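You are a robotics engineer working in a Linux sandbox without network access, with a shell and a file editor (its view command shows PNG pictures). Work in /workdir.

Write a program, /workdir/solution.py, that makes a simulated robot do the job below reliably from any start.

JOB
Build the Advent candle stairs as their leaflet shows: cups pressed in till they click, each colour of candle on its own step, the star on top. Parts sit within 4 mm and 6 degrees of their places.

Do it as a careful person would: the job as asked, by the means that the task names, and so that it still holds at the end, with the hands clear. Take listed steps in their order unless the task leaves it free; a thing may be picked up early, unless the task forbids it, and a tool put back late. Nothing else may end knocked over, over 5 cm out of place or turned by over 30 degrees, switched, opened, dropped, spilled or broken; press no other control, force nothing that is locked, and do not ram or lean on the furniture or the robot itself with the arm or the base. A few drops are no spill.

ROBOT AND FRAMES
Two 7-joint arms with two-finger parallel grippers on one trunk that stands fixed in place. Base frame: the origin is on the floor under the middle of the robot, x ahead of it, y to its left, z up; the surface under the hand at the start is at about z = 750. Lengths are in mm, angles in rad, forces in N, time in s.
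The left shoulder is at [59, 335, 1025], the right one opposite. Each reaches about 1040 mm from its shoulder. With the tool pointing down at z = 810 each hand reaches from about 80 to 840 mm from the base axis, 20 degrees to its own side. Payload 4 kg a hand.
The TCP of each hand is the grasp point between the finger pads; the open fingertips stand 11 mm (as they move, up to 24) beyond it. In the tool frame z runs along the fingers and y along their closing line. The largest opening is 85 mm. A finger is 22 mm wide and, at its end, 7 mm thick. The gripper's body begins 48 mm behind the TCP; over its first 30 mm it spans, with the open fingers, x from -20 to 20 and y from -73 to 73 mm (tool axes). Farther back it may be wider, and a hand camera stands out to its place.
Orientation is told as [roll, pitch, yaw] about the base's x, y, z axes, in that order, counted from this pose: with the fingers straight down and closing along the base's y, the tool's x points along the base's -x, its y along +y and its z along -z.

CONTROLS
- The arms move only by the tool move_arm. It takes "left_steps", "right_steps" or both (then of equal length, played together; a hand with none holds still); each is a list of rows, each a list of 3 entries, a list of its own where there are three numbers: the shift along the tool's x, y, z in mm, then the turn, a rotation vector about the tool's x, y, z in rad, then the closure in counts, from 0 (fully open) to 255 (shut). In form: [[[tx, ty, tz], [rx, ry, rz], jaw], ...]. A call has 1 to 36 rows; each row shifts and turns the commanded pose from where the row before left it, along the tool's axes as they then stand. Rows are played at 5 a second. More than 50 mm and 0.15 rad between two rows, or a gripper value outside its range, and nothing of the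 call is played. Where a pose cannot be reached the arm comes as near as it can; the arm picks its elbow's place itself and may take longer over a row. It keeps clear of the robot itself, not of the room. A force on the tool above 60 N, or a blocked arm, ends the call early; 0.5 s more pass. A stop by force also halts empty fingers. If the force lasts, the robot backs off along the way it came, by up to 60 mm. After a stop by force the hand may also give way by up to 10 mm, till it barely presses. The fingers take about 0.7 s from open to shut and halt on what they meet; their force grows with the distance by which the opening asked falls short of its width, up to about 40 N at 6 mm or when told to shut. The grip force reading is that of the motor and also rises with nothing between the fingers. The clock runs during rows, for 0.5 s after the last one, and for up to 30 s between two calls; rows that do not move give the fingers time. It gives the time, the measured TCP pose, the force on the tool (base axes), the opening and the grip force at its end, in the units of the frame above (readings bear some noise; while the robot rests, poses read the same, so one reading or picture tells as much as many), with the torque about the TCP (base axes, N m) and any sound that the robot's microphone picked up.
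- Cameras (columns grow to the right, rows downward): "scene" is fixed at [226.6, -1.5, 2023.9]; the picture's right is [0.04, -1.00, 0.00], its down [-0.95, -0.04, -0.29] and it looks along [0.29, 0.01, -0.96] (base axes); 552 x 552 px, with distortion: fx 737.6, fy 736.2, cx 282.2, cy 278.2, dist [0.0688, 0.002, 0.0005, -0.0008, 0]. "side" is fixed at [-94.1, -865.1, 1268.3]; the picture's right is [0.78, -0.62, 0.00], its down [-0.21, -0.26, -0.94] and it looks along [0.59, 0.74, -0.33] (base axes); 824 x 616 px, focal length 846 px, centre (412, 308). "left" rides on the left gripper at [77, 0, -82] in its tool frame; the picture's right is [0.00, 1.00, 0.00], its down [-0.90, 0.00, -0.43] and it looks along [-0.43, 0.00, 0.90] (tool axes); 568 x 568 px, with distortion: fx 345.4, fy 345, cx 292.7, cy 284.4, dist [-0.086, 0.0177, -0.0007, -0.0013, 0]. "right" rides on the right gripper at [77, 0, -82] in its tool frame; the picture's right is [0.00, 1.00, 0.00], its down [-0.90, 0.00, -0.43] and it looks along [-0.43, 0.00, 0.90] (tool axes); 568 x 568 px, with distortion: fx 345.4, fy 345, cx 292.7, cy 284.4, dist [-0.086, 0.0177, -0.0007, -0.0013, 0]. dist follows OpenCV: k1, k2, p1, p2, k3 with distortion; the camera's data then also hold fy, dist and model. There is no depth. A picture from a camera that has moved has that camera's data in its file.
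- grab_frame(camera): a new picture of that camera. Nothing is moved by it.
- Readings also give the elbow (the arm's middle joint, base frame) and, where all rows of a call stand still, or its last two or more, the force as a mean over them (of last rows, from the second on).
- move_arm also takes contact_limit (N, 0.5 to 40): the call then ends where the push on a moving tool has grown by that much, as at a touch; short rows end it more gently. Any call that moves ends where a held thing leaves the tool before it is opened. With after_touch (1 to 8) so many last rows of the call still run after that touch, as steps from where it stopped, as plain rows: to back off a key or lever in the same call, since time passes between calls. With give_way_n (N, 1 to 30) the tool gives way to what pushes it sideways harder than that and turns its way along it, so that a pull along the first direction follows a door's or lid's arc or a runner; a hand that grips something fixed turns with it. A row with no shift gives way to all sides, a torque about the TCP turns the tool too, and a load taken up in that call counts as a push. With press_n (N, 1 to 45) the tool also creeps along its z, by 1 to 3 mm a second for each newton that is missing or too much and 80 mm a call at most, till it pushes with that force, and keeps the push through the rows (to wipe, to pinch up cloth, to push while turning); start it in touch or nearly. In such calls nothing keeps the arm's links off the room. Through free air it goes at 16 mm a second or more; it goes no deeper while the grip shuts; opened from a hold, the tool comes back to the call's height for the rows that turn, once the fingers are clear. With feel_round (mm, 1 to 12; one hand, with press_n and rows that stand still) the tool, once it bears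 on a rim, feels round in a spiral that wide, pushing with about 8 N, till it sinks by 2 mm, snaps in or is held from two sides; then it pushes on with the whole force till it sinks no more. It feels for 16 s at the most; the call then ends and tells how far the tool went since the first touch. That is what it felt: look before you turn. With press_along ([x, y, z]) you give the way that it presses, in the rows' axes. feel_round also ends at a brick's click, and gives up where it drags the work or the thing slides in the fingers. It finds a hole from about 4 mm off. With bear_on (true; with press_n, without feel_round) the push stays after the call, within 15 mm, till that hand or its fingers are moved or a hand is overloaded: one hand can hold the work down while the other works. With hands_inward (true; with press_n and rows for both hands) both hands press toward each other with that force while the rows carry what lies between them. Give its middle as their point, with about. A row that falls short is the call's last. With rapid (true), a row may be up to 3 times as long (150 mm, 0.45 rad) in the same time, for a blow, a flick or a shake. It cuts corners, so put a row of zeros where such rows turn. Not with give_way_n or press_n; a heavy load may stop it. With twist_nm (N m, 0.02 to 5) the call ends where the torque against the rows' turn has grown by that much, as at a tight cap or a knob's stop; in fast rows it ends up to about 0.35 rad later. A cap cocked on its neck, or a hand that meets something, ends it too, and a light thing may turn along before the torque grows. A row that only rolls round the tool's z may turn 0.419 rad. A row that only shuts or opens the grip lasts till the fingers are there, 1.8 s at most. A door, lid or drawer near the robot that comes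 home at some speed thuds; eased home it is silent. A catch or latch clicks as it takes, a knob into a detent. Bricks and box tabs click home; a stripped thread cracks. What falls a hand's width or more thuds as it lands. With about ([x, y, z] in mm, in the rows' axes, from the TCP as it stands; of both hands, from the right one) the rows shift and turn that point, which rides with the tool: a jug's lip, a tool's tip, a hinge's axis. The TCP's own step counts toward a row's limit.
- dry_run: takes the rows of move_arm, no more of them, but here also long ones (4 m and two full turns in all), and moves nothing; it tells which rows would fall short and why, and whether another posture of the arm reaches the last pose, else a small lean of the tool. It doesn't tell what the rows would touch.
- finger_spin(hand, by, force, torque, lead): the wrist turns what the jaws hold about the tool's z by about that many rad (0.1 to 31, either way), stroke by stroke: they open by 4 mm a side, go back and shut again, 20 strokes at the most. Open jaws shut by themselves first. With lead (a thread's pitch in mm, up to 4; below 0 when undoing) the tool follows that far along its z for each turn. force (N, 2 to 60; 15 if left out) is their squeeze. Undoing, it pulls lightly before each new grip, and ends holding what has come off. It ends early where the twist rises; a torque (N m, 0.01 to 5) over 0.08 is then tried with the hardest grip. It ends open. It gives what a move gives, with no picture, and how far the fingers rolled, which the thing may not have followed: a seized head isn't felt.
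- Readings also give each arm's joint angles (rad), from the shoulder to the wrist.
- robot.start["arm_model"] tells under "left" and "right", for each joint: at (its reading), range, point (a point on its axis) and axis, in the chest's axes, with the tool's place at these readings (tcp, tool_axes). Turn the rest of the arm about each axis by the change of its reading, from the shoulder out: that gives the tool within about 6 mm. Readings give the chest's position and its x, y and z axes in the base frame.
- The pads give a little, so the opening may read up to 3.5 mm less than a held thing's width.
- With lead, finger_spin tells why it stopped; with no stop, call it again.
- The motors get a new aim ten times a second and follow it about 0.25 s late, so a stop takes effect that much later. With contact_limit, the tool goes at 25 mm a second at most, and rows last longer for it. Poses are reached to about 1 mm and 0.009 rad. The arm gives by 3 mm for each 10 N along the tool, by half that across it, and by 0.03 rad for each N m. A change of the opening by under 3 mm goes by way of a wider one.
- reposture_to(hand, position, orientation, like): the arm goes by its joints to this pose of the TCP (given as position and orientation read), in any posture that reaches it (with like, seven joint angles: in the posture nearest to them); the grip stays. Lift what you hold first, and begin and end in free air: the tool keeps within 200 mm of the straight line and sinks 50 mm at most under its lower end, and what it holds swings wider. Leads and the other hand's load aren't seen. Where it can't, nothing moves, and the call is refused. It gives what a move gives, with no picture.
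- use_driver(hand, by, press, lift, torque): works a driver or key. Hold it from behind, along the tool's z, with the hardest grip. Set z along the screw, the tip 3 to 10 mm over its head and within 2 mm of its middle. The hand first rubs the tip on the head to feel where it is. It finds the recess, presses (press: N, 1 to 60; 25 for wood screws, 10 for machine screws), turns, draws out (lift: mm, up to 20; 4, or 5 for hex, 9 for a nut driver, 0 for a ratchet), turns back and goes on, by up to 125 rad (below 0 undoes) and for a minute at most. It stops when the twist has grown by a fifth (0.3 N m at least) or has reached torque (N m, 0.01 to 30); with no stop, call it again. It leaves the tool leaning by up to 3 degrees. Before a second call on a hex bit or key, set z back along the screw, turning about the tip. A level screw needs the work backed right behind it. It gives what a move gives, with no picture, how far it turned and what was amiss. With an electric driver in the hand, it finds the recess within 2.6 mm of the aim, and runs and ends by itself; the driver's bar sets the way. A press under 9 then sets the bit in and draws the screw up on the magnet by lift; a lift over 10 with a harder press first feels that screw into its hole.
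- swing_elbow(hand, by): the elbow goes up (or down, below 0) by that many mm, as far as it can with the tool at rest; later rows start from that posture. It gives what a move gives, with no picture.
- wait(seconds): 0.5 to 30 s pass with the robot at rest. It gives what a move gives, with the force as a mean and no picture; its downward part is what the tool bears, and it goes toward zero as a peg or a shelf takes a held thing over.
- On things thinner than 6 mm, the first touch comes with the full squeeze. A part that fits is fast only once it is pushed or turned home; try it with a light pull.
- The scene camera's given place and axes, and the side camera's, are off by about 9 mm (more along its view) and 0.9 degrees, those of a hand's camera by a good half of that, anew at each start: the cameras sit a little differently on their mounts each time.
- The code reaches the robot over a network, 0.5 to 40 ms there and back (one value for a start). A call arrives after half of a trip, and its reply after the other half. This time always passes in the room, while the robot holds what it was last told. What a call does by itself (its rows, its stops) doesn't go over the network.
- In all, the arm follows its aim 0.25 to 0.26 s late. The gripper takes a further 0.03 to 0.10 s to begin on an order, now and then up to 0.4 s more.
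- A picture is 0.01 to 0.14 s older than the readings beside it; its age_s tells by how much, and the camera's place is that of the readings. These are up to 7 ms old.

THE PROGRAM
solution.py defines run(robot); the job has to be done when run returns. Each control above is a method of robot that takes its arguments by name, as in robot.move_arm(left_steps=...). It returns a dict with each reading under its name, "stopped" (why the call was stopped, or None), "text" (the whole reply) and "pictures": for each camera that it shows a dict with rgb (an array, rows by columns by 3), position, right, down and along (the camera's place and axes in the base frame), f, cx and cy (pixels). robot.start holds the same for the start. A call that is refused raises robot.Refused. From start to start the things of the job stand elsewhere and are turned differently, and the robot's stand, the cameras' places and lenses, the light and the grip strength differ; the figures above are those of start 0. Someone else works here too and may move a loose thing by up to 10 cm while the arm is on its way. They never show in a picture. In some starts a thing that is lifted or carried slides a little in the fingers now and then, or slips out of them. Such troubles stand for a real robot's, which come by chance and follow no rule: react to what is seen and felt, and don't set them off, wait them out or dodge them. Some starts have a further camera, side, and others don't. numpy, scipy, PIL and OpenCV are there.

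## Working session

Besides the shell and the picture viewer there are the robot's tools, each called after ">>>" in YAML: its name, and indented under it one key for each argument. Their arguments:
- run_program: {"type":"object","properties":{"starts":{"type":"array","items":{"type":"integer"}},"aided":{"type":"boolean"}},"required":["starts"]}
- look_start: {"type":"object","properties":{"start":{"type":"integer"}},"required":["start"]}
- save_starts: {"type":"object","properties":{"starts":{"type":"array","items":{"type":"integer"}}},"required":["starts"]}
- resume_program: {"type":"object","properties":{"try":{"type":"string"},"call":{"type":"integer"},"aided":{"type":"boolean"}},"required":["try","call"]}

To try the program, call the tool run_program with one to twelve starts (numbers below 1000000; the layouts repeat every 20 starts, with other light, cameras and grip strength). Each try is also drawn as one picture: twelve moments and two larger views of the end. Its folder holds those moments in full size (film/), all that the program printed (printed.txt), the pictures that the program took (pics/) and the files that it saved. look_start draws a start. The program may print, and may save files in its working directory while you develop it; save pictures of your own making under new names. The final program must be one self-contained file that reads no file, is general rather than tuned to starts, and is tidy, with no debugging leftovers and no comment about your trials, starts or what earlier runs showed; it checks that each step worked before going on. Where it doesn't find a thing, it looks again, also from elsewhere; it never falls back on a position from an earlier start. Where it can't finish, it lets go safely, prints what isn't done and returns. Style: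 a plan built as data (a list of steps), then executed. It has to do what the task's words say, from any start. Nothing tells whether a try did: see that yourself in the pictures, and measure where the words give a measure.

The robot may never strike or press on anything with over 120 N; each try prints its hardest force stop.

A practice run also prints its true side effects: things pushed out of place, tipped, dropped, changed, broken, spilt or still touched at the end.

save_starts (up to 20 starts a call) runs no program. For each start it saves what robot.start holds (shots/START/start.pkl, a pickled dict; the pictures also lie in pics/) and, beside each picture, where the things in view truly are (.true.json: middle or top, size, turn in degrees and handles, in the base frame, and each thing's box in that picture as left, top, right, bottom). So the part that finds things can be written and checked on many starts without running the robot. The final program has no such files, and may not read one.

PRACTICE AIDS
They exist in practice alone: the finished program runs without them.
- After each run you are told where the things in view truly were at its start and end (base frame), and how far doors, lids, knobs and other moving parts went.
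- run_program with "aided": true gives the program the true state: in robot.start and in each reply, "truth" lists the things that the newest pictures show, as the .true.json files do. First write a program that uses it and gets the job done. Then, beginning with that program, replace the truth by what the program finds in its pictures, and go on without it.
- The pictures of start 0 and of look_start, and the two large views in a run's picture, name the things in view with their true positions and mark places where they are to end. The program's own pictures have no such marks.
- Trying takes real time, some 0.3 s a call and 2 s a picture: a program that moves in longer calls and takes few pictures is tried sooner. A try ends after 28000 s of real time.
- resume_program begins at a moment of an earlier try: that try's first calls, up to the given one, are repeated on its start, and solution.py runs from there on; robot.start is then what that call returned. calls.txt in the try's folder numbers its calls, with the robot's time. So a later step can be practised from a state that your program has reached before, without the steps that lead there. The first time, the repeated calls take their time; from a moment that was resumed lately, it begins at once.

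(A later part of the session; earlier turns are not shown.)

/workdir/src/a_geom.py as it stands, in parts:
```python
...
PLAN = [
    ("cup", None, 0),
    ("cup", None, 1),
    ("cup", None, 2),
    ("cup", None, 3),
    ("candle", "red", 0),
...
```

>>> run_program:
  starts: [40,41,42,43,44,45,46,48,50,54]
  aided: true

```text
start 40: the program ran to its end; ended at 1330 s after 519 calls; force stops 0; side effects: cs red on the floor; picture: runs/010_start40/film.png
truly, at the start (base frame, mm): stepped holder middle [611.0, -47.0, 786.0], turned -87.0 degrees; advent candle middle [581.0, 240.0, 808.0], turned 73.0 degrees; advent candle middle [674.0, -251.0, 808.0], turned 97.0 degrees; advent candle middle [528.0, 256.0, 808.0], turned 73.0 degrees; advent candle middle [634.0, 224.0, 808.0], turned 73.0 degrees; wooden star middle [594.0, -261.0, 808.0], turned -83.0 degrees; candle cup middle [659.0, 132.0, 768.0], turned -110.0 degrees; candle cup middle [431.0, 216.0, 768.0], turned -176.0 degrees; candle cup middle [399.0, -35.0, 768.0], turned -101.0 degrees; candle cup middle [464.0, -234.0, 768.0], turned -142.0 degrees; star block middle [634.0, -256.0, 765.0], turned -83.0 degrees; cup block middle [460.0, -30.0, 761.0], turned -90.0 degrees; candle block middle [581.0, 240.0, 765.0], turned -107.0 degrees; mould seal middle [590.0, -440.0, 770.0], turned 90.0 degrees; seal rest middle [590.0, -440.0, 761.0], turned 90.0 degrees; lower mould half middle [490.0, -480.0, 770.0], turned 90.0 degrees
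truly, at the end (base frame, mm): stepped holder middle [611.0, -47.0, 786.0], turned -87.0 degrees; advent candle middle [120.0, 266.0, 10.0], turned -128.0 degrees; advent candle middle [674.0, -251.0, 808.0], turned 97.0 degrees; advent candle middle [528.0, 256.0, 808.0], turned 73.0 degrees; advent candle middle [634.0, 224.0, 808.0], turned 73.0 degrees; wooden star middle [594.0, -261.0, 808.0], turned -83.0 degrees; candle cup middle [609.0, 1.0, 792.0], turned -120.0 degrees; candle cup middle [606.0, 49.0, 780.0], turned -174.0 degrees; candle cup middle [611.0, -47.0, 804.0], turned -24.0 degrees; candle cup middle [613.0, -95.0, 816.0], turned -139.0 degrees; upper mould half middle [470.0, -600.0, 774.0], turned 90.0 degrees; lower mould half middle [490.0, -480.0, 770.0], turned 90.0 degrees; brown carton right bottom flap middle [460.0, 640.0, 754.0], turned to -0.0 degrees (shut 90.0, open 0.0); brown carton back bottom flap middle [456.0, 670.0, 761.0], turned to 0.0 degrees (shut 90.0, open 0.0); brown carton right wall middle [540.0, 640.0, 754.0], turned to 2.0 degrees (shut 90.0, open 0.0); red tape gun middle [559.0, 437.0, 779.0], turned 5.0 degrees
truly, parts that move: brown carton right wall turns from 90 (shut) to 0 (open) degrees: 2 at the start, 2 to 2 on the way, 2 at the end; brown carton back wall turns from 90 (shut) to 0 (open) degrees: 178 at the start, 178 to 178 on the way, 178 at the end; brown carton right bottom flap turns from 90 (shut) to 0 (open) degrees: -0 at the start, -0 to -0 on the way, -0 at the end; brown carton back bottom flap turns from 90 (shut) to 0 (open) degrees: 0 at the start, 0 to 0 on the way, 0 at the end; brown carton right top flap turns from 90 (shut) to 0 (open) degrees: -0 at the start, -0 to -0 on the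 way, -0 at the end
red candle on step 1: the candle has slipped out of the left hand
red candle on step 1: what is needed for the red candle on step 1 is not in view
red candle on step 1: what is needed for the red candle on step 1 is not in view
red candle on step 1: what is needed for the red candle on step 1 is not in view
red candle on step 1: what is needed for the red candle on step 1 is not in view
on.py", line 1870, in _cap
    if j.count.count(step) > 4: raise RuntimeError('too many surveys')
                                ^^^^^^^^^^^^^^^^^^^^^^^^^^^^^^^^^^^^^^
RuntimeError: too many surveys

start 41: the program ran to its end; ended at 757 s after 351 calls; force stops 0; side effects: none; picture: runs/010_start41/film.png
truly, at the start (base frame, mm): stepped holder middle [618.0, 80.0, 786.0], turned 96.0 degrees; advent candle middle [493.0, 331.0, 808.0], turned 77.0 degrees; advent candle middle [618.0, -110.0, 808.0], turned 109.0 degrees; advent candle middle [439.0, 344.0, 808.0], turned 77.0 degrees; advent candle middle [546.0, 318.0, 808.0], turned 77.0 degrees; wooden star middle [542.0, -135.0, 808.0], turned -71.0 degrees; candle cup middle [372.0, -185.0, 768.0], turned -121.0 degrees; candle cup middle [344.0, 22.0, 768.0], turned -32.0 degrees; candle cup middle [512.0, 126.0, 768.0], turned -79.0 degrees; candle cup middle [538.0, -241.0, 768.0], turned 117.0 degrees; star block middle [580.0, -122.0, 765.0], turned -71.0 degrees; cup block middle [410.0, 70.0, 761.0], turned -90.0 degrees; candle block middle [493.0, 331.0, 765.0], turned -103.0 degrees; mould seal middle [540.0, -340.0, 770.0], turned 90.0 degrees; seal rest middle [540.0, -340.0, 761.0], turned 90.0 degrees; lower mould half middle [440.0, -380.0, 770.0], turned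 90.0 degrees
truly, at the end (base frame, mm): stepped holder middle [618.0, 80.0, 786.0], turned 96.0 degrees; advent candle middle [628.0, -15.0, 828.0], turned 59.0 degrees; advent candle middle [623.0, 32.0, 840.0], turned 111.0 degrees; advent candle middle [618.0, 79.0, 852.0], turned 70.0 degrees; advent candle middle [613.0, 127.0, 864.0], turned 66.0 degrees; wooden star middle [608.0, 175.0, 850.0], turned -84.0 degrees; candle cup middle [623.0, 32.0, 792.0], turned 170.0 degrees; candle cup middle [618.0, 80.0, 804.0], turned -101.0 degrees; candle cup middle [613.0, 128.0, 816.0], turned -104.0 degrees; candle cup middle [628.0, -16.0, 780.0], turned 137.0 degrees; upper mould half middle [420.0, -500.0, 774.0], turned 90.0 degrees; lower mould half middle [440.0, -380.0, 770.0], turned 90.0 degrees; red tape gun middle [508.0, 537.0, 779.0], turned 5.0 degrees; wick pin middle [580.0, -629.0, 807.0], turned 90.0 degrees; brown carton right bottom flap middle [410.0, 740.0, 754.0], turned to -0.0 degrees (shut 90.0, open 0.0); brown carton back bottom flap middle [406.0, 770.0, 761.0], turned to 0.0 degrees (shut 90.0, open 0.0)
truly, parts that move: brown carton right bottom flap turns from 90 (shut) to 0 (open) degrees: -0 at the start, -0 to -0 on the way, -0 at the end; brown carton back bottom flap turns from 90 (shut) to 0 (open) degrees: 0 at the start, 0 to 0 on the way, 0 at the end; brown carton right wall turns from 90 (shut) to 0 (open) degrees: 2 at the start, 2 to 2 on the way, 2 at the end
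red candle on step 1: the candle has slipped out of the left hand
green candle on step 3: the candle has slipped out of the left hand
The candle stairs are built.

start 42: the program ran to its end; ended at 1094 s after 559 calls; force stops 0; side effects: none; picture: runs/010_start42/film.png
truly, at the start (base frame, mm): stepped holder middle [531.0, -183.0, 786.0], turned -90.0 degrees; advent candle middle [381.0, 122.0, 808.0], turned 84.0 degrees; advent candle middle [397.0, -259.0, 808.0], turned 114.0 degrees; advent candle middle [326.0, 128.0, 808.0], turned 84.0 degrees; advent candle middle [436.0, 117.0, 808.0], turned 84.0 degrees; wooden star middle [324.0, -291.0, 808.0], turned -66.0 degrees; candle cup middle [452.0, -95.0, 768.0], turned 46.0 degrees; candle cup middle [465.0, -3.0, 768.0], turned 130.0 degrees; candle cup middle [244.0, -2.0, 768.0], turned -59.0 degrees; candle cup middle [417.0, -166.0, 768.0], turned -35.0 degrees; candle block middle [381.0, 122.0, 765.0], turned -96.0 degrees; star block middle [361.0, -275.0, 765.0], turned -66.0 degrees; cup block middle [310.0, -80.0, 761.0], turned -90.0 degrees; mould seal middle [440.0, -490.0, 770.0], turned 90.0 degrees; seal rest middle [440.0, -490.0, 761.0], turned 90.0 degrees; lower mould half middle [340.0, -530.0, 770.0], turned 90.0 degrees
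truly, at the end (base frame, mm): stepped holder middle [532.0, -182.0, 786.0], turned -90.0 degrees; advent candle middle [533.0, -87.0, 828.0], turned 68.0 degrees; advent candle middle [533.0, -134.0, 840.0], turned 120.0 degrees; advent candle middle [532.0, -182.0, 852.0], turned 94.0 degrees; advent candle middle [532.0, -230.0, 864.0], turned 90.0 degrees; wooden star middle [421.0, -121.0, 756.0], turned 179.0 degrees; candle cup middle [532.0, -182.0, 804.0], turned 46.0 degrees; candle cup middle [533.0, -86.0, 780.0], turned 127.0 degrees; candle cup middle [532.0, -134.0, 792.0], turned -119.0 degrees; candle cup middle [532.0, -230.0, 816.0], turned -36.0 degrees; cup block middle [310.0, -80.0, 761.0], turned -90.0 degrees; star block middle [361.0, -275.0, 765.0], turned -66.0 degrees; candle block middle [381.0, 122.0, 765.0], turned -96.0 degrees; candle stairs leaflet middle [695.0, -5.0, 883.0], turned -85.0 degrees; brown carton right bottom flap middle [310.0, 590.0, 754.0], turned to -0.0 degrees (shut 90.0, open 0.0); brown carton back bottom flap middle [306.0, 620.0, 761.0], turned to 0.0 degrees (shut 90.0, open 0.0)
truly, parts that move: brown carton back wall turns from 90 (shut) to 0 (open) degrees: 178 at the start, 178 to 178 on the way, 178 at the end; brown carton right bottom flap turns from 90 (shut) to 0 (open) degrees: -0 at the start, -0 to -0 on the way, -0 at the end; brown carton back bottom flap turns from 90 (shut) to 0 (open) degrees: 0 at the start, 0 to 0 on the way, 0 at the end; brown carton right wall turns from 90 (shut) to 0 (open) degrees: 2 at the start, 2 to 2 on the way, 2 at the end; brown carton right top flap turns from 90 (shut) to 0 (open) degrees: -0 at the start, -0 to -0 on the way, -0 at the end; brown carton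 back top flap turns from 90 (shut) to 0 (open) degrees: 0 at the start, 0 to 0 on the way, 0 at the end
yellow candle on step 2: the candle has slipped out of the right hand
green candle on step 3: the candle has slipped out of the right hand
star on step 5: the star does not go into the holder
star on step 5: the star does not go into the holder
star on step 5: the star does not go into the holder
star on step 5: the star has slipped out of the right hand
on.py", line 1870, in _cap
    if j.count.count(step) > 4: raise RuntimeError('too many surveys')
                                ^^^^^^^^^^^^^^^^^^^^^^^^^^^^^^^^^^^^^^
RuntimeError: too many surveys

start 43: the program ran to its end; ended at 1181 s after 477 calls; force stops 0; side effects: none; picture: runs/010_start43/film.png
truly, at the start (base frame, mm): stepped holder middle [483.0, 88.0, 786.0], turned -84.0 degrees; advent candle middle [367.0, 274.0, 808.0], turned 98.0 degrees; advent candle middle [484.0, -127.0, 808.0], turned 96.0 degrees; advent candle middle [312.0, 266.0, 808.0], turned 98.0 degrees; advent candle middle [421.0, 282.0, 808.0], turned 98.0 degrees; wooden star middle [404.0, -135.0, 808.0], turned -84.0 degrees; candle cup middle [290.0, 135.0, 768.0], turned -20.0 degrees; candle cup middle [466.0, -261.0, 768.0], turned -25.0 degrees; candle cup middle [584.0, -66.0, 768.0], turned 172.0 degrees; candle cup middle [569.0, 73.0, 768.0], turned -15.0 degrees; candle block middle [367.0, 274.0, 765.0], turned -82.0 degrees; star block middle [444.0, -131.0, 765.0], turned -84.0 degrees; red tape gun middle [458.0, 537.0, 779.0], turned 5.0 degrees; mould seal middle [490.0, -340.0, 770.0], turned 90.0 degrees; seal rest middle [490.0, -340.0, 761.0], turned 90.0 degrees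; cup block middle [360.0, 70.0, 761.0], turned -90.0 degrees
truly, at the end (base frame, mm): stepped holder middle [483.0, 87.0, 786.0], turned -84.0 degrees; advent candle middle [472.0, 183.0, 828.0], turned 96.0 degrees; advent candle middle [477.0, 134.0, 840.0], turned 96.0 degrees; advent candle middle [483.0, 88.0, 852.0], turned 141.0 degrees; advent candle middle [488.0, 39.0, 864.0], turned 97.0 degrees; wooden star middle [431.0, -26.0, 756.0], turned -168.0 degrees; candle cup middle [472.0, 183.0, 780.0], turned -132.0 degrees; candle cup middle [488.0, 40.0, 816.0], turned -18.0 degrees; candle cup middle [483.0, 87.0, 804.0], turned 162.0 degrees; candle cup middle [477.0, 135.0, 792.0], turned -84.0 degrees; cup block middle [360.0, 70.0, 761.0], turned -90.0 degrees; star block middle [444.0, -133.0, 765.0], turned -84.0 degrees; candle block middle [367.0, 273.0, 765.0], turned -82.0 degrees; candle stairs leaflet middle [780.0, 20.0, 883.0], turned -84.0 degrees; red tape gun middle [458.0, 537.0, 779.0], turned 5.0 degrees; mould seal middle [490.0, -340.0, 770.0], turned 90.0 degrees
truly, parts that move: brown carton right bottom flap turns from 90 (shut) to 0 (open) degrees: -0 at the start, -0 to -0 on the way, -0 at the end; brown carton back bottom flap turns from 90 (shut) to 0 (open) degrees: 0 at the start, 0 to 0 on the way, 0 at the end; brown carton right wall turns from 90 (shut) to 0 (open) degrees: 2 at the start, 2 to 2 on the way, 2 at the end
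cup on step 1: the cup has slipped out of the left hand
star on step 5: the star has slipped out of the right hand
on.py", line 1870, in _cap
    if j.count.count(step) > 4: raise RuntimeError('too many surveys')
                                ^^^^^^^^^^^^^^^^^^^^^^^^^^^^^^^^^^^^^^
RuntimeError: too many surveys

start 44: the program ran to its end; ended at 1164 s after 604 calls; force stops 0; side effects: none; picture: runs/010_start44/film.png
truly, at the start (base frame, mm): stepped holder middle [524.0, -3.0, 786.0], turned -118.0 degrees; advent candle middle [350.0, 186.0, 808.0], turned 90.0 degrees; advent candle middle [587.0, -271.0, 808.0], turned 123.0 degrees; advent candle middle [295.0, 186.0, 808.0], turned 90.0 degrees; advent candle middle [405.0, 186.0, 808.0], turned 90.0 degrees; wooden star middle [520.0, -315.0, 808.0], turned -57.0 degrees; candle cup middle [460.0, 299.0, 768.0], turned -54.0 degrees; candle cup middle [304.0, -299.0, 768.0], turned 118.0 degrees; candle cup middle [294.0, -69.0, 768.0], turned -44.0 degrees; candle cup middle [341.0, -221.0, 768.0], turned 170.0 degrees; star block middle [554.0, -293.0, 765.0], turned -57.0 degrees; candle block middle [350.0, 186.0, 765.0], turned -90.0 degrees; mould seal middle [490.0, -440.0, 770.0], turned 90.0 degrees; seal rest middle [490.0, -440.0, 761.0], turned 90.0 degrees; cup block middle [360.0, -30.0, 761.0], turned -90.0 degrees; lower mould half middle [390.0, -480.0, 770.0], turned 90.0 degrees
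truly, at the end (base frame, mm): stepped holder middle [524.0, -3.0, 786.0], turned -118.0 degrees; advent candle middle [569.0, 81.0, 828.0], turned 69.0 degrees; advent candle middle [547.0, 40.0, 840.0], turned 122.0 degrees; advent candle middle [524.0, -3.0, 852.0], turned 106.0 degrees; advent candle middle [502.0, -46.0, 864.0], turned 92.0 degrees; wooden star middle [479.0, -88.0, 850.0], turned 62.0 degrees; candle cup middle [569.0, 82.0, 780.0], turned -177.0 degrees; candle cup middle [502.0, -45.0, 816.0], turned 45.0 degrees; candle cup middle [547.0, 39.0, 792.0], turned 19.0 degrees; candle cup middle [524.0, -3.0, 804.0], turned 179.0 degrees; upper mould half middle [370.0, -600.0, 774.0], turned 90.0 degrees; lower mould half middle [390.0, -480.0, 770.0], turned 90.0 degrees; brown carton right bottom flap middle [360.0, 640.0, 754.0], turned to -0.0 degrees (shut 90.0, open 0.0); brown carton back bottom flap middle [356.0, 670.0, 761.0], turned to 0.0 degrees (shut 90.0, open 0.0); red tape gun middle [458.0, 437.0, 779.0], turned 5.0 degrees; mould seal middle [490.0, -440.0, 770.0], turned 90.0 degrees
truly, parts that move: brown carton right bottom flap turns from 90 (shut) to 0 (open) degrees: -0 at the start, -0 to -0 on the way, -0 at the end; brown carton back bottom flap turns from 90 (shut) to 0 (open) degrees: 0 at the start, 0 to 0 on the way, 0 at the end; brown carton right wall turns from 90 (shut) to 0 (open) degrees: 2 at the start, 2 to 2 on the way, 2 at the end; brown carton back wall turns from 90 (shut) to 0 (open) degrees: 178 at the start, 178 to 178 on the way, 178 at the end; brown carton right top flap turns from 90 (shut) to 0 (open) degrees: -0 at the start, -0 to -0 on the way, -0 at the end
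cup on step 1: the cup has slipped out of the left hand
yellow candle on step 2: the left hand did not get where it was sent
star on step 5: the star has slipped out of the right hand
star on step 5: the star does not go into the holder
star on step 5: the star does not go into the holder
star on step 5: the star does not go into the holder
The candle stairs are built.

start 45: the program ran to its end; ended at 1042 s after 561 calls; force stops 0; side effects: none; picture: runs/010_start45/film.png
truly, at the start (base frame, mm): stepped holder middle [472.0, 111.0, 786.0], turned -103.0 degrees; advent candle middle [437.0, 322.0, 808.0], turned 114.0 degrees; advent candle middle [489.0, -156.0, 808.0], turned 117.0 degrees; advent candle middle [387.0, 299.0, 808.0], turned 114.0 degrees; advent candle middle [487.0, 344.0, 808.0], turned 114.0 degrees; wooden star middle [418.0, -192.0, 808.0], turned -63.0 degrees; candle cup middle [361.0, -21.0, 768.0], turned 32.0 degrees; candle cup middle [293.0, -121.0, 768.0], turned -43.0 degrees; candle cup middle [451.0, -62.0, 768.0], turned 159.0 degrees; candle cup middle [378.0, 188.0, 768.0], turned -98.0 degrees; candle block middle [437.0, 322.0, 765.0], turned -66.0 degrees; star block middle [454.0, -174.0, 765.0], turned -63.0 degrees; cup block middle [310.0, 70.0, 761.0], turned -90.0 degrees; mould seal middle [440.0, -340.0, 770.0], turned 90.0 degrees; candle stairs leaflet middle [673.0, 96.0, 883.0], turned -87.0 degrees; seal rest middle [440.0, -340.0, 761.0], turned 90.0 degrees
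truly, at the end (base frame, mm): stepped holder middle [472.0, 111.0, 786.0], turned -103.0 degrees; advent candle middle [493.0, 205.0, 828.0], turned 108.0 degrees; advent candle middle [482.0, 158.0, 840.0], turned 107.0 degrees; advent candle middle [472.0, 110.0, 852.0], turned 107.0 degrees; advent candle middle [462.0, 64.0, 864.0], turned 107.0 degrees; wooden star middle [310.0, -120.0, 756.0], turned 44.0 degrees; candle cup middle [483.0, 158.0, 792.0], turned 94.0 degrees; candle cup middle [462.0, 64.0, 816.0], turned -41.0 degrees; candle cup middle [472.0, 111.0, 804.0], turned 164.0 degrees; candle cup middle [493.0, 205.0, 780.0], turned -78.0 degrees; star block middle [452.0, -175.0, 765.0], turned -63.0 degrees; cup block middle [310.0, 70.0, 761.0], turned -90.0 degrees; mould seal middle [440.0, -340.0, 770.0], turned 90.0 degrees; lower mould half middle [340.0, -380.0, 770.0], turned 90.0 degrees; seal rest middle [440.0, -340.0, 761.0], turned 90.0 degrees; red tape gun middle [408.0, 537.0, 779.0], turned 5.0 degrees
truly, parts that move: brown carton right bottom flap turns from 90 (shut) to 0 (open) degrees: -0 at the start, -0 to -0 on the way, -0 at the end; brown carton right wall turns from 90 (shut) to 0 (open) degrees: 2 at the start, 2 to 2 on the way, 2 at the end
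yellow candle on step 2: the candle has slipped out of the right hand
star on step 5: the star has slipped out of the right hand
star on step 5: the star does not go into the holder
star on step 5: the star does not go into the holder
star on step 5: the star does not go into the holder
on.py", line 1870, in _cap
    if j.count.count(step) > 4: raise RuntimeError('too many surveys')
                                ^^^^^^^^^^^^^^^^^^^^^^^^^^^^^^^^^^^^^^
RuntimeError: too many surveys

start 46: the program ran to its end; ended at 393 s after 171 calls; force stops 0; side effects: cs cup2 is still touched; picture: runs/010_start46/film.png
truly, at the start (base frame, mm): stepped holder middle [477.0, -14.0, 786.0], turned -93.0 degrees; advent candle middle [380.0, 221.0, 808.0], turned 72.0 degrees; advent candle middle [458.0, -296.0, 808.0], turned 71.0 degrees; advent candle middle [328.0, 238.0, 808.0], turned 72.0 degrees; advent candle middle [433.0, 204.0, 808.0], turned 72.0 degrees; wooden star middle [382.0, -270.0, 808.0], turned -109.0 degrees; candle cup middle [267.0, -186.0, 768.0], turned -91.0 degrees; candle cup middle [388.0, 124.0, 768.0], turned 142.0 degrees; candle cup middle [396.0, -12.0, 768.0], turned 99.0 degrees; candle cup middle [496.0, -190.0, 768.0], turned -175.0 degrees; candle block middle [380.0, 221.0, 765.0], turned -108.0 degrees; star block middle [420.0, -283.0, 765.0], turned -109.0 degrees; candle stairs leaflet middle [713.0, -12.0, 883.0], turned -100.0 degrees; mould seal middle [440.0, -440.0, 770.0], turned 90.0 degrees; seal rest middle [440.0, -440.0, 761.0], turned 90.0 degrees; red tape gun middle [408.0, 437.0, 779.0], turned 5.0 degrees
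truly, at the end (base frame, mm): stepped holder middle [477.0, -14.0, 786.0], turned -93.0 degrees; advent candle middle [380.0, 221.0, 808.0], turned 72.0 degrees; advent candle middle [458.0, -296.0, 808.0], turned 71.0 degrees; advent candle middle [328.0, 238.0, 808.0], turned 72.0 degrees; advent candle middle [433.0, 204.0, 808.0], turned 72.0 degrees; wooden star middle [382.0, -270.0, 808.0], turned -109.0 degrees; candle cup middle [267.0, -186.0, 768.0], turned -91.0 degrees; candle cup middle [487.0, 92.0, 788.0], turned 52.0 degrees; candle cup middle [483.0, 80.0, 816.0], turned 65.0 degrees; candle cup middle [496.0, -190.0, 768.0], turned -175.0 degrees; candle block middle [380.0, 221.0, 765.0], turned -108.0 degrees; cup block middle [310.0, -30.0, 761.0], turned -90.0 degrees; candle stairs leaflet middle [713.0, -12.0, 883.0], turned -100.0 degrees; lower mould half middle [340.0, -480.0, 770.0], turned 90.0 degrees; upper mould half middle [320.0, -600.0, 774.0], turned 90.0 degrees; mould seal middle [440.0, -440.0, 770.0], turned 90.0 degrees
truly, parts that move: brown carton right bottom flap turns from 90 (shut) to 0 (open) degrees: -0 at the start, -0 to -0 on the way, -0 at the end; brown carton back bottom flap turns from 90 (shut) to 0 (open) degrees: 0 at the start, 0 to 0 on the way, 0 at the end; brown carton right wall turns from 90 (shut) to 0 (open) degrees: 2 at the start, 2 to 2 on the way, 2 at the end; brown carton back wall turns from 90 (shut) to 0 (open) degrees: 178 at the start, 178 to 178 on the way, 178 at the end
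cup on step 1: the cup is not where it was seen
cup on step 1: the cup has slipped out of the right hand
cup on step 1: the cup is not where it was seen
cup on step 1: the cup met something above the holder
on.py", line 1870, in _cap
    if j.count.count(step) > 4: raise RuntimeError('too many surveys')
                                ^^^^^^^^^^^^^^^^^^^^^^^^^^^^^^^^^^^^^^
RuntimeError: too many surveys

start 48: the program ran to its end; ended at 722 s after 344 calls; force stops 0; side effects: none; picture: runs/010_start48/film.png
truly, at the start (base frame, mm): stepped holder middle [603.0, 45.0, 786.0], turned -71.0 degrees; advent candle middle [614.0, 310.0, 808.0], turned 69.0 degrees; advent candle middle [593.0, -162.0, 808.0], turned 99.0 degrees; advent candle middle [563.0, 330.0, 808.0], turned 69.0 degrees; advent candle middle [665.0, 290.0, 808.0], turned 69.0 degrees; wooden star middle [514.0, -175.0, 808.0], turned -81.0 degrees; candle cup middle [438.0, 315.0, 768.0], turned 109.0 degrees; candle cup middle [490.0, 82.0, 768.0], turned 44.0 degrees; candle cup middle [447.0, 216.0, 768.0], turned -172.0 degrees; candle cup middle [386.0, 247.0, 768.0], turned 177.0 degrees; cup block middle [410.0, 70.0, 761.0], turned -90.0 degrees; star block middle [553.0, -169.0, 765.0], turned -81.0 degrees; red tape gun middle [509.0, 537.0, 779.0], turned 5.0 degrees; candle block middle [614.0, 310.0, 765.0], turned -111.0 degrees; mould seal middle [540.0, -340.0, 770.0], turned 90.0 degrees; lower mould half middle [440.0, -380.0, 770.0], turned 90.0 degrees
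truly, at the end (base frame, mm): stepped holder middle [603.0, 45.0, 786.0], turned -71.0 degrees; advent candle middle [571.0, 135.0, 828.0], turned 64.0 degrees; advent candle middle [587.0, 90.0, 840.0], turned 124.0 degrees; advent candle middle [603.0, 45.0, 852.0], turned 64.0 degrees; advent candle middle [618.0, -1.0, 864.0], turned 64.0 degrees; wooden star middle [634.0, -46.0, 850.0], turned -71.0 degrees; candle cup middle [603.0, 45.0, 804.0], turned -142.0 degrees; candle cup middle [618.0, 0.0, 816.0], turned 49.0 degrees; candle cup middle [587.0, 90.0, 792.0], turned -167.0 degrees; candle cup middle [571.0, 136.0, 780.0], turned -180.0 degrees; upper mould half middle [420.0, -500.0, 774.0], turned 90.0 degrees; lower mould half middle [440.0, -380.0, 770.0], turned 90.0 degrees; wick pin middle [579.0, -629.0, 807.0], turned 90.0 degrees; red tape gun middle [509.0, 537.0, 779.0], turned 5.0 degrees; brown carton right bottom flap middle [410.0, 740.0, 754.0], turned to -0.0 degrees (shut 90.0, open 0.0); brown carton back bottom flap middle [406.0, 770.0, 761.0], turned to 0.0 degrees (shut 90.0, open 0.0)
truly, parts that move: brown carton right bottom flap turns from 90 (shut) to 0 (open) degrees: -0 at the start, -0 to -0 on the way, -0 at the end; brown carton back bottom flap turns from 90 (shut) to 0 (open) degrees: 0 at the start, 0 to 0 on the way, 0 at the end; brown carton right wall turns from 90 (shut) to 0 (open) degrees: 2 at the start, 2 to 2 on the way, 2 at the end; brown carton right top flap turns from 90 (shut) to 0 (open) degrees: -0 at the start, -0 to -0 on the way, -0 at the end
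cup on step 1: the cup has slipped out of the left hand
star on step 5: the star has slipped out of the right hand
The candle stairs are built.

start 50: the program ran to its end; ended at 1115 s after 481 calls; force stops 0; side effects: none; picture: runs/010_start50/film.png
truly, at the start (base frame, mm): stepped holder middle [539.0, 126.0, 786.0], turned 96.0 degrees; advent candle middle [579.0, 319.0, 808.0], turned 79.0 degrees; advent candle middle [501.0, -85.0, 808.0], turned 96.0 degrees; advent candle middle [525.0, 329.0, 808.0], turned 79.0 degrees; advent candle middle [633.0, 309.0, 808.0], turned 79.0 degrees; wooden star middle [421.0, -94.0, 808.0], turned -84.0 degrees; candle cup middle [398.0, 301.0, 768.0], turned 43.0 degrees; candle cup middle [672.0, 19.0, 768.0], turned 100.0 degrees; candle cup middle [576.0, 461.0, 768.0], turned -160.0 degrees; candle cup middle [343.0, 174.0, 768.0], turned 78.0 degrees; star block middle [461.0, -90.0, 765.0], turned -84.0 degrees; cup block middle [410.0, 120.0, 761.0], turned -90.0 degrees; red tape gun middle [509.0, 587.0, 779.0], turned 5.0 degrees; mould seal middle [540.0, -290.0, 770.0], turned 90.0 degrees; lower mould half middle [440.0, -330.0, 770.0], turned 90.0 degrees; seal rest middle [540.0, -290.0, 761.0], turned 90.0 degrees
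truly, at the end (base frame, mm): stepped holder middle [540.0, 126.0, 786.0], turned 96.0 degrees; advent candle middle [551.0, 30.0, 828.0], turned 81.0 degrees; advent candle middle [545.0, 79.0, 840.0], turned 96.0 degrees; advent candle middle [539.0, 126.0, 852.0], turned 82.0 degrees; advent candle middle [574.0, 234.0, 801.0], turned 77.0 degrees; wooden star middle [421.0, -94.0, 808.0], turned -84.0 degrees; candle cup middle [540.0, 126.0, 804.0], turned 49.0 degrees; candle cup middle [551.0, 30.0, 780.0], turned 120.0 degrees; candle cup middle [534.0, 174.0, 816.0], turned -155.0 degrees; candle cup middle [545.0, 78.0, 792.0], turned 39.0 degrees; upper mould half middle [420.0, -450.0, 774.0], turned 90.0 degrees; wick pin middle [579.0, -579.0, 807.0], turned 90.0 degrees; red tape gun middle [509.0, 587.0, 779.0], turned 5.0 degrees; lower mould half middle [440.0, -330.0, 770.0], turned 90.0 degrees; pin block middle [580.0, -580.0, 767.0], turned -90.0 degrees
truly, parts that move: brown carton right bottom flap turns from 90 (shut) to 0 (open) degrees: -0 at the start, -0 to -0 on the way, -0 at the end; brown carton back top flap turns from 90 (shut) to 0 (open) degrees: 0 at the start, 0 to 0 on the way, 0 at the end; brown carton right top flap turns from 90 (shut) to 0 (open) degrees: -0 at the start, -0 to -0 on the way, -0 at the end; brown carton right wall turns from 90 (shut) to 0 (open) degrees: 2 at the start, 2 to 2 on the way, 2 at the end
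cup on step 1: the cup has slipped out of the left hand
blue candle on step 4: the candle has slipped out of the left hand
blue candle on step 4: there is no way to take hold of the candle
blue candle on step 4: the candle is not where it was seen
blue candle on step 4: the candle is not where it was seen
blue candle on step 4: there is no way to take hold of the candle
on.py", line 1870, in _cap
    if j.count.count(step) > 4: raise RuntimeError('too many surveys')
                                ^^^^^^^^^^^^^^^^^^^^^^^^^^^^^^^^^^^^^^
RuntimeError: too many surveys

start 54: the program ran to its end; ended at 780 s after 369 calls; force stops 0; side effects: none; picture: runs/010_start54/film.png
truly, at the start (base frame, mm): stepped holder middle [544.0, 39.0, 786.0], turned 113.0 degrees; advent candle middle [464.0, 246.0, 808.0], turned 71.0 degrees; advent candle middle [519.0, -211.0, 808.0], turned 94.0 degrees; advent candle middle [412.0, 264.0, 808.0], turned 71.0 degrees; advent candle middle [516.0, 228.0, 808.0], turned 71.0 degrees; wooden star middle [439.0, -216.0, 808.0], turned -86.0 degrees; candle cup middle [356.0, -129.0, 768.0], turned 120.0 degrees; candle cup middle [419.0, -120.0, 768.0], turned -4.0 degrees; candle cup middle [545.0, -122.0, 768.0], turned 4.0 degrees; candle cup middle [478.0, -136.0, 768.0], turned 92.0 degrees; star block middle [479.0, -214.0, 765.0], turned -86.0 degrees; candle block middle [464.0, 246.0, 765.0], turned -109.0 degrees; mould seal middle [540.0, -390.0, 770.0], turned 90.0 degrees; seal rest middle [540.0, -390.0, 761.0], turned 90.0 degrees; lower mould half middle [440.0, -430.0, 770.0], turned 90.0 degrees; cup block middle [410.0, 20.0, 761.0], turned -90.0 degrees
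truly, at the end (base frame, mm): stepped holder middle [544.0, 39.0, 786.0], turned 113.0 degrees; advent candle middle [582.0, -50.0, 828.0], turned 70.0 degrees; advent candle middle [563.0, -6.0, 840.0], turned 99.0 degrees; advent candle middle [544.0, 39.0, 852.0], turned 68.0 degrees; advent candle middle [526.0, 82.0, 864.0], turned 62.0 degrees; wooden star middle [507.0, 127.0, 850.0], turned -67.0 degrees; candle cup middle [525.0, 83.0, 816.0], turned 113.0 degrees; candle cup middle [544.0, 39.0, 804.0], turned 3.0 degrees; candle cup middle [582.0, -50.0, 780.0], turned -7.0 degrees; candle cup middle [563.0, -6.0, 792.0], turned 114.0 degrees; upper mould half middle [420.0, -550.0, 774.0], turned 90.0 degrees; lower mould half middle [440.0, -430.0, 770.0], turned 90.0 degrees; brown carton right bottom flap middle [410.0, 690.0, 754.0], turned to -0.0 degrees (shut 90.0, open 0.0); red tape gun middle [508.0, 487.0, 779.0], turned 5.0 degrees; brown carton back bottom flap middle [406.0, 720.0, 761.0], turned to 0.0 degrees (shut 90.0, open 0.0); wick pin middle [580.0, -679.0, 807.0], turned 90.0 degrees
truly, parts that move: brown carton right bottom flap turns from 90 (shut) to 0 (open) degrees: -0 at the start, -0 to -0 on the way, -0 at the end; brown carton back bottom flap turns from 90 (shut) to 0 (open) degrees: 0 at the start, 0 to 0 on the way, 0 at the end; brown carton right wall turns from 90 (shut) to 0 (open) degrees: 2 at the start, 2 to 2 on the way, 2 at the end
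red candle on step 1: the candle has slipped out of the left hand
blue candle on step 4: the candle has slipped out of the left hand
The candle stairs are built.
```

```bash
cd /workdir; cat > my/lg.sh <<'E'
#!/bin/bash
for r in "$@"; do echo "== $r"; grep -h "DROP\|PRINT\|PLAN\|PLACING\|MEASURE\|left the tool\|^.........     " /workdir/runs/$r/log.txt | sed -E "s/(cup|red|green|blue|yellow|star) \('[a-z ]+', [0-9]\) t[0-3] 0\.[5-9][0-9];? ?//g; s/ cpu [0-9.]+//; s/\('holder', '[a-z]+', ([0-9])\)/H\1/; s/([0-9])\.[0-9]*([] ])/\1\2/g; s/  +/ /g; s/\[ /[/g; s/ yaw .*//; s/PRINT [a-z ]*[0-9]: /! /; s/move_arm.*left the tool.*/SLIP/" | grep -v "tilt [0-2] -> H\|\] $\|has slipped\|^\[[0-9][0-9]\] cup" | cut -c1-150; done
E
my/lg.sh 010_start{41,42,43,44,45,46,48,50,54}
```

```text
== 010_start41
[332] DROP red at [492 329 933] step 1/6
[530] DROP green at [438 340 965 ] step 1/5
[571] cup ('holder', 2) t0 0.49; 
[756] PRINT The candle stairs are built.
== 010_start42
[391] DROP yellow at [395 -257 952] step 1/4
[533] DROP green at [533 -182 965] step 6/6
[665] MEASURE
[714] ! the star does not go into the holder
[745] cup ('holder', 0) t0 0.48; 
[745] PLACING H4
[825] ! the star does not go into the holder
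[861] PLACING H4
[935] ! the star does not go into the holder
[966] cup ('holder', 0) t0 0.45; 
[966] PLACING H4
[966] SLIP
[1022] star [619 -367 756] t90 0.63
[1022] PLAN star at [618 -366 756 ] tilt 90 -> [420 -164 756] right cost 49 w35/48 h32 lean -53
 finished = all(job.carry_out(step) for step in PLAN)
 finished = all(job.carry_out(step) for step in PLAN)
 ~~~~~~~~~~~~~^^^^^^
 ~~~~~~^^^^^^^^^^^^^^^
 ^^^^^^^^^^^^^^^^^^^^^^^^^^^^^^^^^^^^^^
== 010_start43
[132] DROP cup at [290 135 900 ] step 1/4
[170] cup [569 73 768] t0 0.69; cup [584 -66 768] t0 0.68; cup [306 140 766] t47 0.66; cup [466 -261 768] t0 0.63
[170] PLAN cup at [305 140 766] tilt 47 -> ('cup block', 'cup', 3) right cost 40 w26/44 h29 lean 82
[248] PLAN cup at [304 139 766] tilt 47 -> [537 309 753] left cost 37 w26/44 h29 lean -82
[260] PLAN cup at [305 140 766] tilt 47 -> [314 362 753] right cost 36 w26/44 h29 lean -82
[336] PLAN cup at [305 140 766] tilt 47 -> [537 309 753] left cost 38 w26/44 h29 lean -82
[416] cup [532 298 766] t47 0.66; cup [569 73 768] t0 0.65; cup [584 -66 768] t0 0.64; cup [466 -261 768] t0 0.60
[416] PLAN cup at [531 297 766] tilt 47 -> H0 left cost 9 w26/44 h29 lean -22
[848] DROP star at [449 -70 981 ] step 2/3
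[890] star [430 -19 756] t90 0.60
[890] PLAN none for star at [430 -18 756 ]
[938] PLAN shoved
[974] star [423 5 756] t90 0.59
[974] PLAN none for star at [423 5 756 ]
[1022] PLAN shoved
[1054] star [430 -25 756] t90 0.62
[1054] PLAN none for star at [430 -24 756 ]
[1100] PLAN shoved
[1132] star [424 4 756] t90 0.60
[1132] PLAN none for star at [423 4 756 ]
[1181] PLAN shoved
 finished = all(job.carry_out(step) for step in PLAN)
 finished = all(job.carry_out(step) for step in PLAN)
 ~~~~~~~~~~~~~^^^^^^
 ~~~~~~^^^^^^^^^^^^^^^
 ^^^^^^^^^^^^^^^^^^^^^^^^^^^^^^^^^^^^^^
== 010_start44
[136] DROP cup at [460 298 902 ] step 1/4
[176] cup [304 -298 768] t0 0.64; cup [341 -222 768] t0 0.61; cup [294 -69 768] t0 0.60; cup [478 294 766] t47 0.54
[176] PLAN cup at [477 294 766] tilt 47 -> H0 left cost 11 w26/44 h28 lean 15
[467] ! the left hand did not get where it was sent
[504] cup ('holder', 1) t0 0.47; cup ('holder', 2) t0 0.48; 
[712] DROP star at [520 -317 980] step 1/4
[795] MEASURE
[800] PLACING H4
[848] ! the star does not go into the holder
[885] PLACING H4
[951] ! the star does not go into the holder
[986] PLACING H4
[1050] ! the star does not go into the holder
[1083] PLACING H4
[1163] PRINT The candle stairs are built.
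== 010_start45
[137] MEASURE
[241] MEASURE
[393] DROP yellow at [489 -157 953] step 1/5
[610] DROP star at [416 -194 983] step 1/4
[644] star [510 -241 756] t90 0.64
[644] PLAN star at [510 -240 756 ] tilt 90 -> H4 right cost 32 w35/48 h32 lean -60
[707] MEASURE
[713] PLACING H4
[755] ! the star does not go into the holder
[791] PLACING H4
[853] ! the star does not go into the holder
[889] PLACING H4
[910] MEASURE
[915] PLACING H4
[956] ! the star does not go into the holder
[993] PLACING [280 -88 756 ]
 finished = all(job.carry_out(step) for step in PLAN)
 finished = all(job.carry_out(step) for step in PLAN)
 ~~~~~~~~~~~~~^^^^^^
 ~~~~~~^^^^^^^^^^^^^^^
 ^^^^^^^^^^^^^^^^^^^^^^^^^^^^^^^^^^^^^^
== 010_start46
[126] ! the cup is not where it was seen
[160] cup [267 -186 768] t0 0.69; cup [396 -13 768] t0 0.67; cup [496 -189 768] t0 0.64; cup [296 147 766] t47 0.61
[160] PLAN cup at [296 146 766] tilt 47 -> H0 right cost 10 w26/44 h28 lean -15
[218] DROP cup at [483 79 900] step 5/5
[260] cup [396 -13 768] t0 0.66; cup [496 -190 768] t0 0.63; cup [266 -186 768] t0 0.61; cup [484 86 790] t47 0.41
[260] PLAN cup at [483 86 790] tilt 47 -> H0 left cost 10 w26/44 h28 lean 15
[301] ! the cup is not where it was seen
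[336] cup [396 -13 768] t0 0.67; cup [266 -186 768] t0 0.66; cup [496 -190 768] t0 0.63
[393] ! the cup met something above the holder
 finished = all(job.carry_out(step) for step in PLAN)
 finished = all(job.carry_out(step) for step in PLAN)
 ~~~~~~~~~~~~~^^^^^^
 ~~~~~~^^^^^^^^^^^^^^^
 ^^^^^^^^^^^^^^^^^^^^^^^^^^^^^^^^^^^^^^
== 010_start48
[147] DROP cup at [526 196 901 ] step 3/4
[184] cup [386 247 768] t0 0.69; cup [447 216 768] t0 0.66; cup [490 82 768] t0 0.64; cup [512 203 766] t47 0.62
[301] PLAN cup at [512 202 766] tilt 47 -> H2 left cost 12 w26/44 h30 lean -38
[637] DROP star at [633 -45 982] step 3/3
[675] cup ('holder', 3) t0 0.47; 
[721] cup ('holder', 3) t0 0.48; 
[721] PRINT The candle stairs are built.
== 010_start50
[145] DROP cup at [672 18 900 ] step 1/3
[184] cup [672 19 768] t0 0.63; cup [398 300 768] t0 0.62; cup [343 174 768] t0 0.59; cup [576 460 768] t0 0.58
[382] MEASURE
[594] DROP blue at [583 241 975] step 2/3
[739] PLAN none for blue at [574 233 800]
[739] ! there is no way to take hold of the candle
[869] blue [568 229 800] t0 0.58
[869] PLAN blue at [567 229 800 ] tilt 0 -> [408 312 750] left cost 32 w20/36 h82 lean -53
[903] ! the candle is not where it was seen
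[943] blue [569 230 800] t0 0.59
[943] PLAN blue at [568 230 800 ] tilt 0 -> [408 312 750] left cost 32 w20/36 h82 lean -53
[977] ! the candle is not where it was seen
[1114] PLAN none for blue at [574 233 800]
[1114] ! there is no way to take hold of the candle
 finished = all(job.carry_out(step) for step in PLAN)
 finished = all(job.carry_out(step) for step in PLAN)
 ~~~~~~~~~~~~~^^^^^^
 ~~~~~~^^^^^^^^^^^^^^^
 ^^^^^^^^^^^^^^^^^^^^^^^^^^^^^^^^^^^^^^
== 010_start54
[294] MEASURE
[354] DROP red at [465 245 933] step 1/5
[604] DROP blue at [521 157 977] step 2/3
[643] blue [523 158 872] t0 0.63
[780] PRINT The candle stairs are built.
```

```bash
cd /workdir; sed -i 's/ | grep -v "tilt/ | grep -v "finished =\\|~~~\\|^^^" | grep -v "tilt/' my/lg.sh; grep -A16 -m1 "PLAN star" runs/010_start42/log.txt | cut -c1-190; echo; grep -A18 "PLAN star" runs/010_start44/log.txt | tail -17 | cut -c1-190; grep -B4 "did not get" runs/010_start44/log.txt | cut -c1-260
```

```text
[ 635.6] PLAN star at [ 324.59 -290.74  807.73] tilt 0 -> ('holder', 'star', 4) right cost 6.8 w12/30 h68 lean 7 yaw -1.16->-1.58 cpu 0.9
[ 642.0]   again #63 star d[ 0.13 -0.1  -0.02] ev 0.69 err [ 0.74  0.22 -0.29] tilt 0.4/0 cpu 0.3
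[ 647.9]    feel 5.0 stop=False left [ 1.77 -0.49 -0.65] F[-0.2, -0.1, -0.3] w29.6 
[ 647.9]   again #64 star d[-0.04 -0.23  0.  ] ev 0.61 err [ 1.06  0.15 -0.29] tilt 0.8/0 cpu 0.4
[ 651.2]    settle [-0.31 -0.   -0.34]
[ 652.9]    fingers 0.4 11.9 27.2
[ 658.6]   load #65 d[-0.18  0.02 -0.12] r[ 0.06  0.27 -0.02] sup 0.32 err [ 0.45 -1.28  0.6 ] tilt 0.3/3 | seat d[ 0.12 -0.26  0.  ] sup 0.74 cpu 1.3
[ 665.0] MEASURE
[ 665.0]   load #68 d[-4.92 -0.51  0.02] r[ 0.9  -2.76  0.54] sup 0.46 err [-0.18 -3.83  0.41] tilt 2.8/3  cpu 3.5
[ 675.2]    feel 5.0 stop=False left [-0.06  0.36  1.45] F[0.2, 0.5, -0.3] w11.9 bottom [ 532.17 -280.02  826.55]
[ 675.2]   load #69 d[0. 0. 0.] r[0. 0. 0.] sup 0.50 err [ 0.04 -2.99  2.55] tilt 0.2/3 | seat d[-0.09  0.46  0.  ] sup 0.73 cpu 1.1
[ 680.1]    settle [ 0.13  0.63 -1.15]
[ 681.5]    feel 4.0 stop=True left [  0.1   -0.5  -18.05] F[1.1, -0.4, 1.3] w11.9 bottom [ 531.49 -279.28  824.05]
[ 682.5]   load #70 d[0. 0. 0.] r[0. 0. 0.] sup 0.52 err [ 0.11 -2.96  2.45] tilt 0.2/3 | seat d[ 0.14 -0.39  0.  ] sup 0.71 cpu 1.1
[ 686.5]    settle [-0.43  0.34 -0.45]
[ 687.7]    feel 4.0 stop=True left [ -0.1    0.   -18.25] F[-0.4, 0.6, 0.5] w11.9 bottom [ 532.39 -279.88  824.25]
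[ 688.7]   load #71 d[0. 0. 0.] r[0. 0. 0.] sup 0.36 err [ 0.31 -2.86  2.85] tilt 0.2/3 | seat d[-0.25  0.32  0.  ] sup 0.71 cpu 1.1

[ 777.3]    feel 5.0 stop=False left [ 0.08  0.64 -0.66] F[0.8, 0.6, -0.5] w29.8 
[ 777.3]   again #76 star d[ 0.15 -0.11 -0.02] ev 0.47 err [ 0.16  0.5  -0.02] tilt 0.7/0 cpu 0.4
[ 778.7]    settle [0.04 0.35 0.4 ]
[ 780.5]    fingers 0.4 12.1 28.4
[ 788.6]   load #77 d[ 0.06 -0.06  0.  ] r[-0.16  0.27 -0.02] sup 0.36 err [-0.07 -0.15  0.48] tilt 0.3/1 | seat d[-0.68 -0.19  0.  ] sup 0.75 cpu 1.1
[ 795.1] MEASURE
[ 795.1]   load #80 d[-9.02 -0.22 -3.12] r[ 0.27 -7.32 -0.04] sup 0.39 err [-1.84 -3.64  1.55] tilt 7.0/1  cpu 3.6
[ 800.6] PLACING ('holder', 'star', 4) cpu 0.0
[ 802.2]   load #81 d[-0.    0.03 -0.03] r[0.04 0.06 0.03] sup 0.47 err [-2.09 -3.43  1.07] tilt 0.1/6 | seat d[-0.03 -0.31  0.  ] sup 0.77 cpu 0.8
[ 808.4]    feel 5.0 stop=False left [1.   2.86 0.43] F[-1.6, -0.1, 0.6] w12.1 bottom [477.38 -91.58 827.57]
[ 808.4]   load #82 d[0. 0. 0.] r[0. 0. 0.] sup 0.37 err [-2.46 -3.5   1.57] tilt 0.2/6 | seat d[ 0.24 -0.05  0.  ] sup 0.71 cpu 1.0
[ 813.3]    settle [ 0.5  -0.66  0.43]
[ 814.6]    feel 4.0 stop=True left [ -1.2    0.2  -16.77] F[0.4, 0.1, 0.6] w12.1 bottom [479.59 -88.19 822.77]
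[ 815.5]   load #83 d[0. 0. 0.] r[0. 0. 0.] sup 0.39 err [-2.29 -3.43  1.37] tilt 0.1/6 | seat d[-0.16  0.41  0.  ] sup 0.74 cpu 1.0
[ 820.4]    settle [ 0.34  0.05 -0.67]
[ 821.8]    feel 4.0 stop=True left [  0.2   -0.8  -16.97] F[-0.5, -0.6, -0.8] w12.1 bottom [478.19 -87.49 822.97]
[ 822.7]   load #84 d[0. 0. 0.] r[0. 0. 0.] sup 0.33 err [-1.75 -4.25  1.07] tilt 0.3/6 | seat d[-0.15  0.05  0.  ] sup 0.73 cpu 0.8
[ 446.2]    feel 8.0 stop=True left [  0.5   -0.5  -10.72] F[0.4, 0.3, 0.5] w19.6 bottom [570.17  81.98 778.31]
[ 447.7]    fingers 30 30.2 0.0
[ 450.0]   again #44 candle d[ 0.42  0.1  -0.03] ev 0.59 err [ 0.28  0.42 -0.04] tilt 0.7/0 cpu 0.8
[ 450.0]    move_arm ['left hand out of reach, approached as far as the arm can: row 14 (row 14: joint 1, 7 at its end (1 is at the shoulder); short by 29.0 mm and 0.017 rad']
[ 467.3] PRINT yellow candle on step 2: the left hand did not get where it was sent
```

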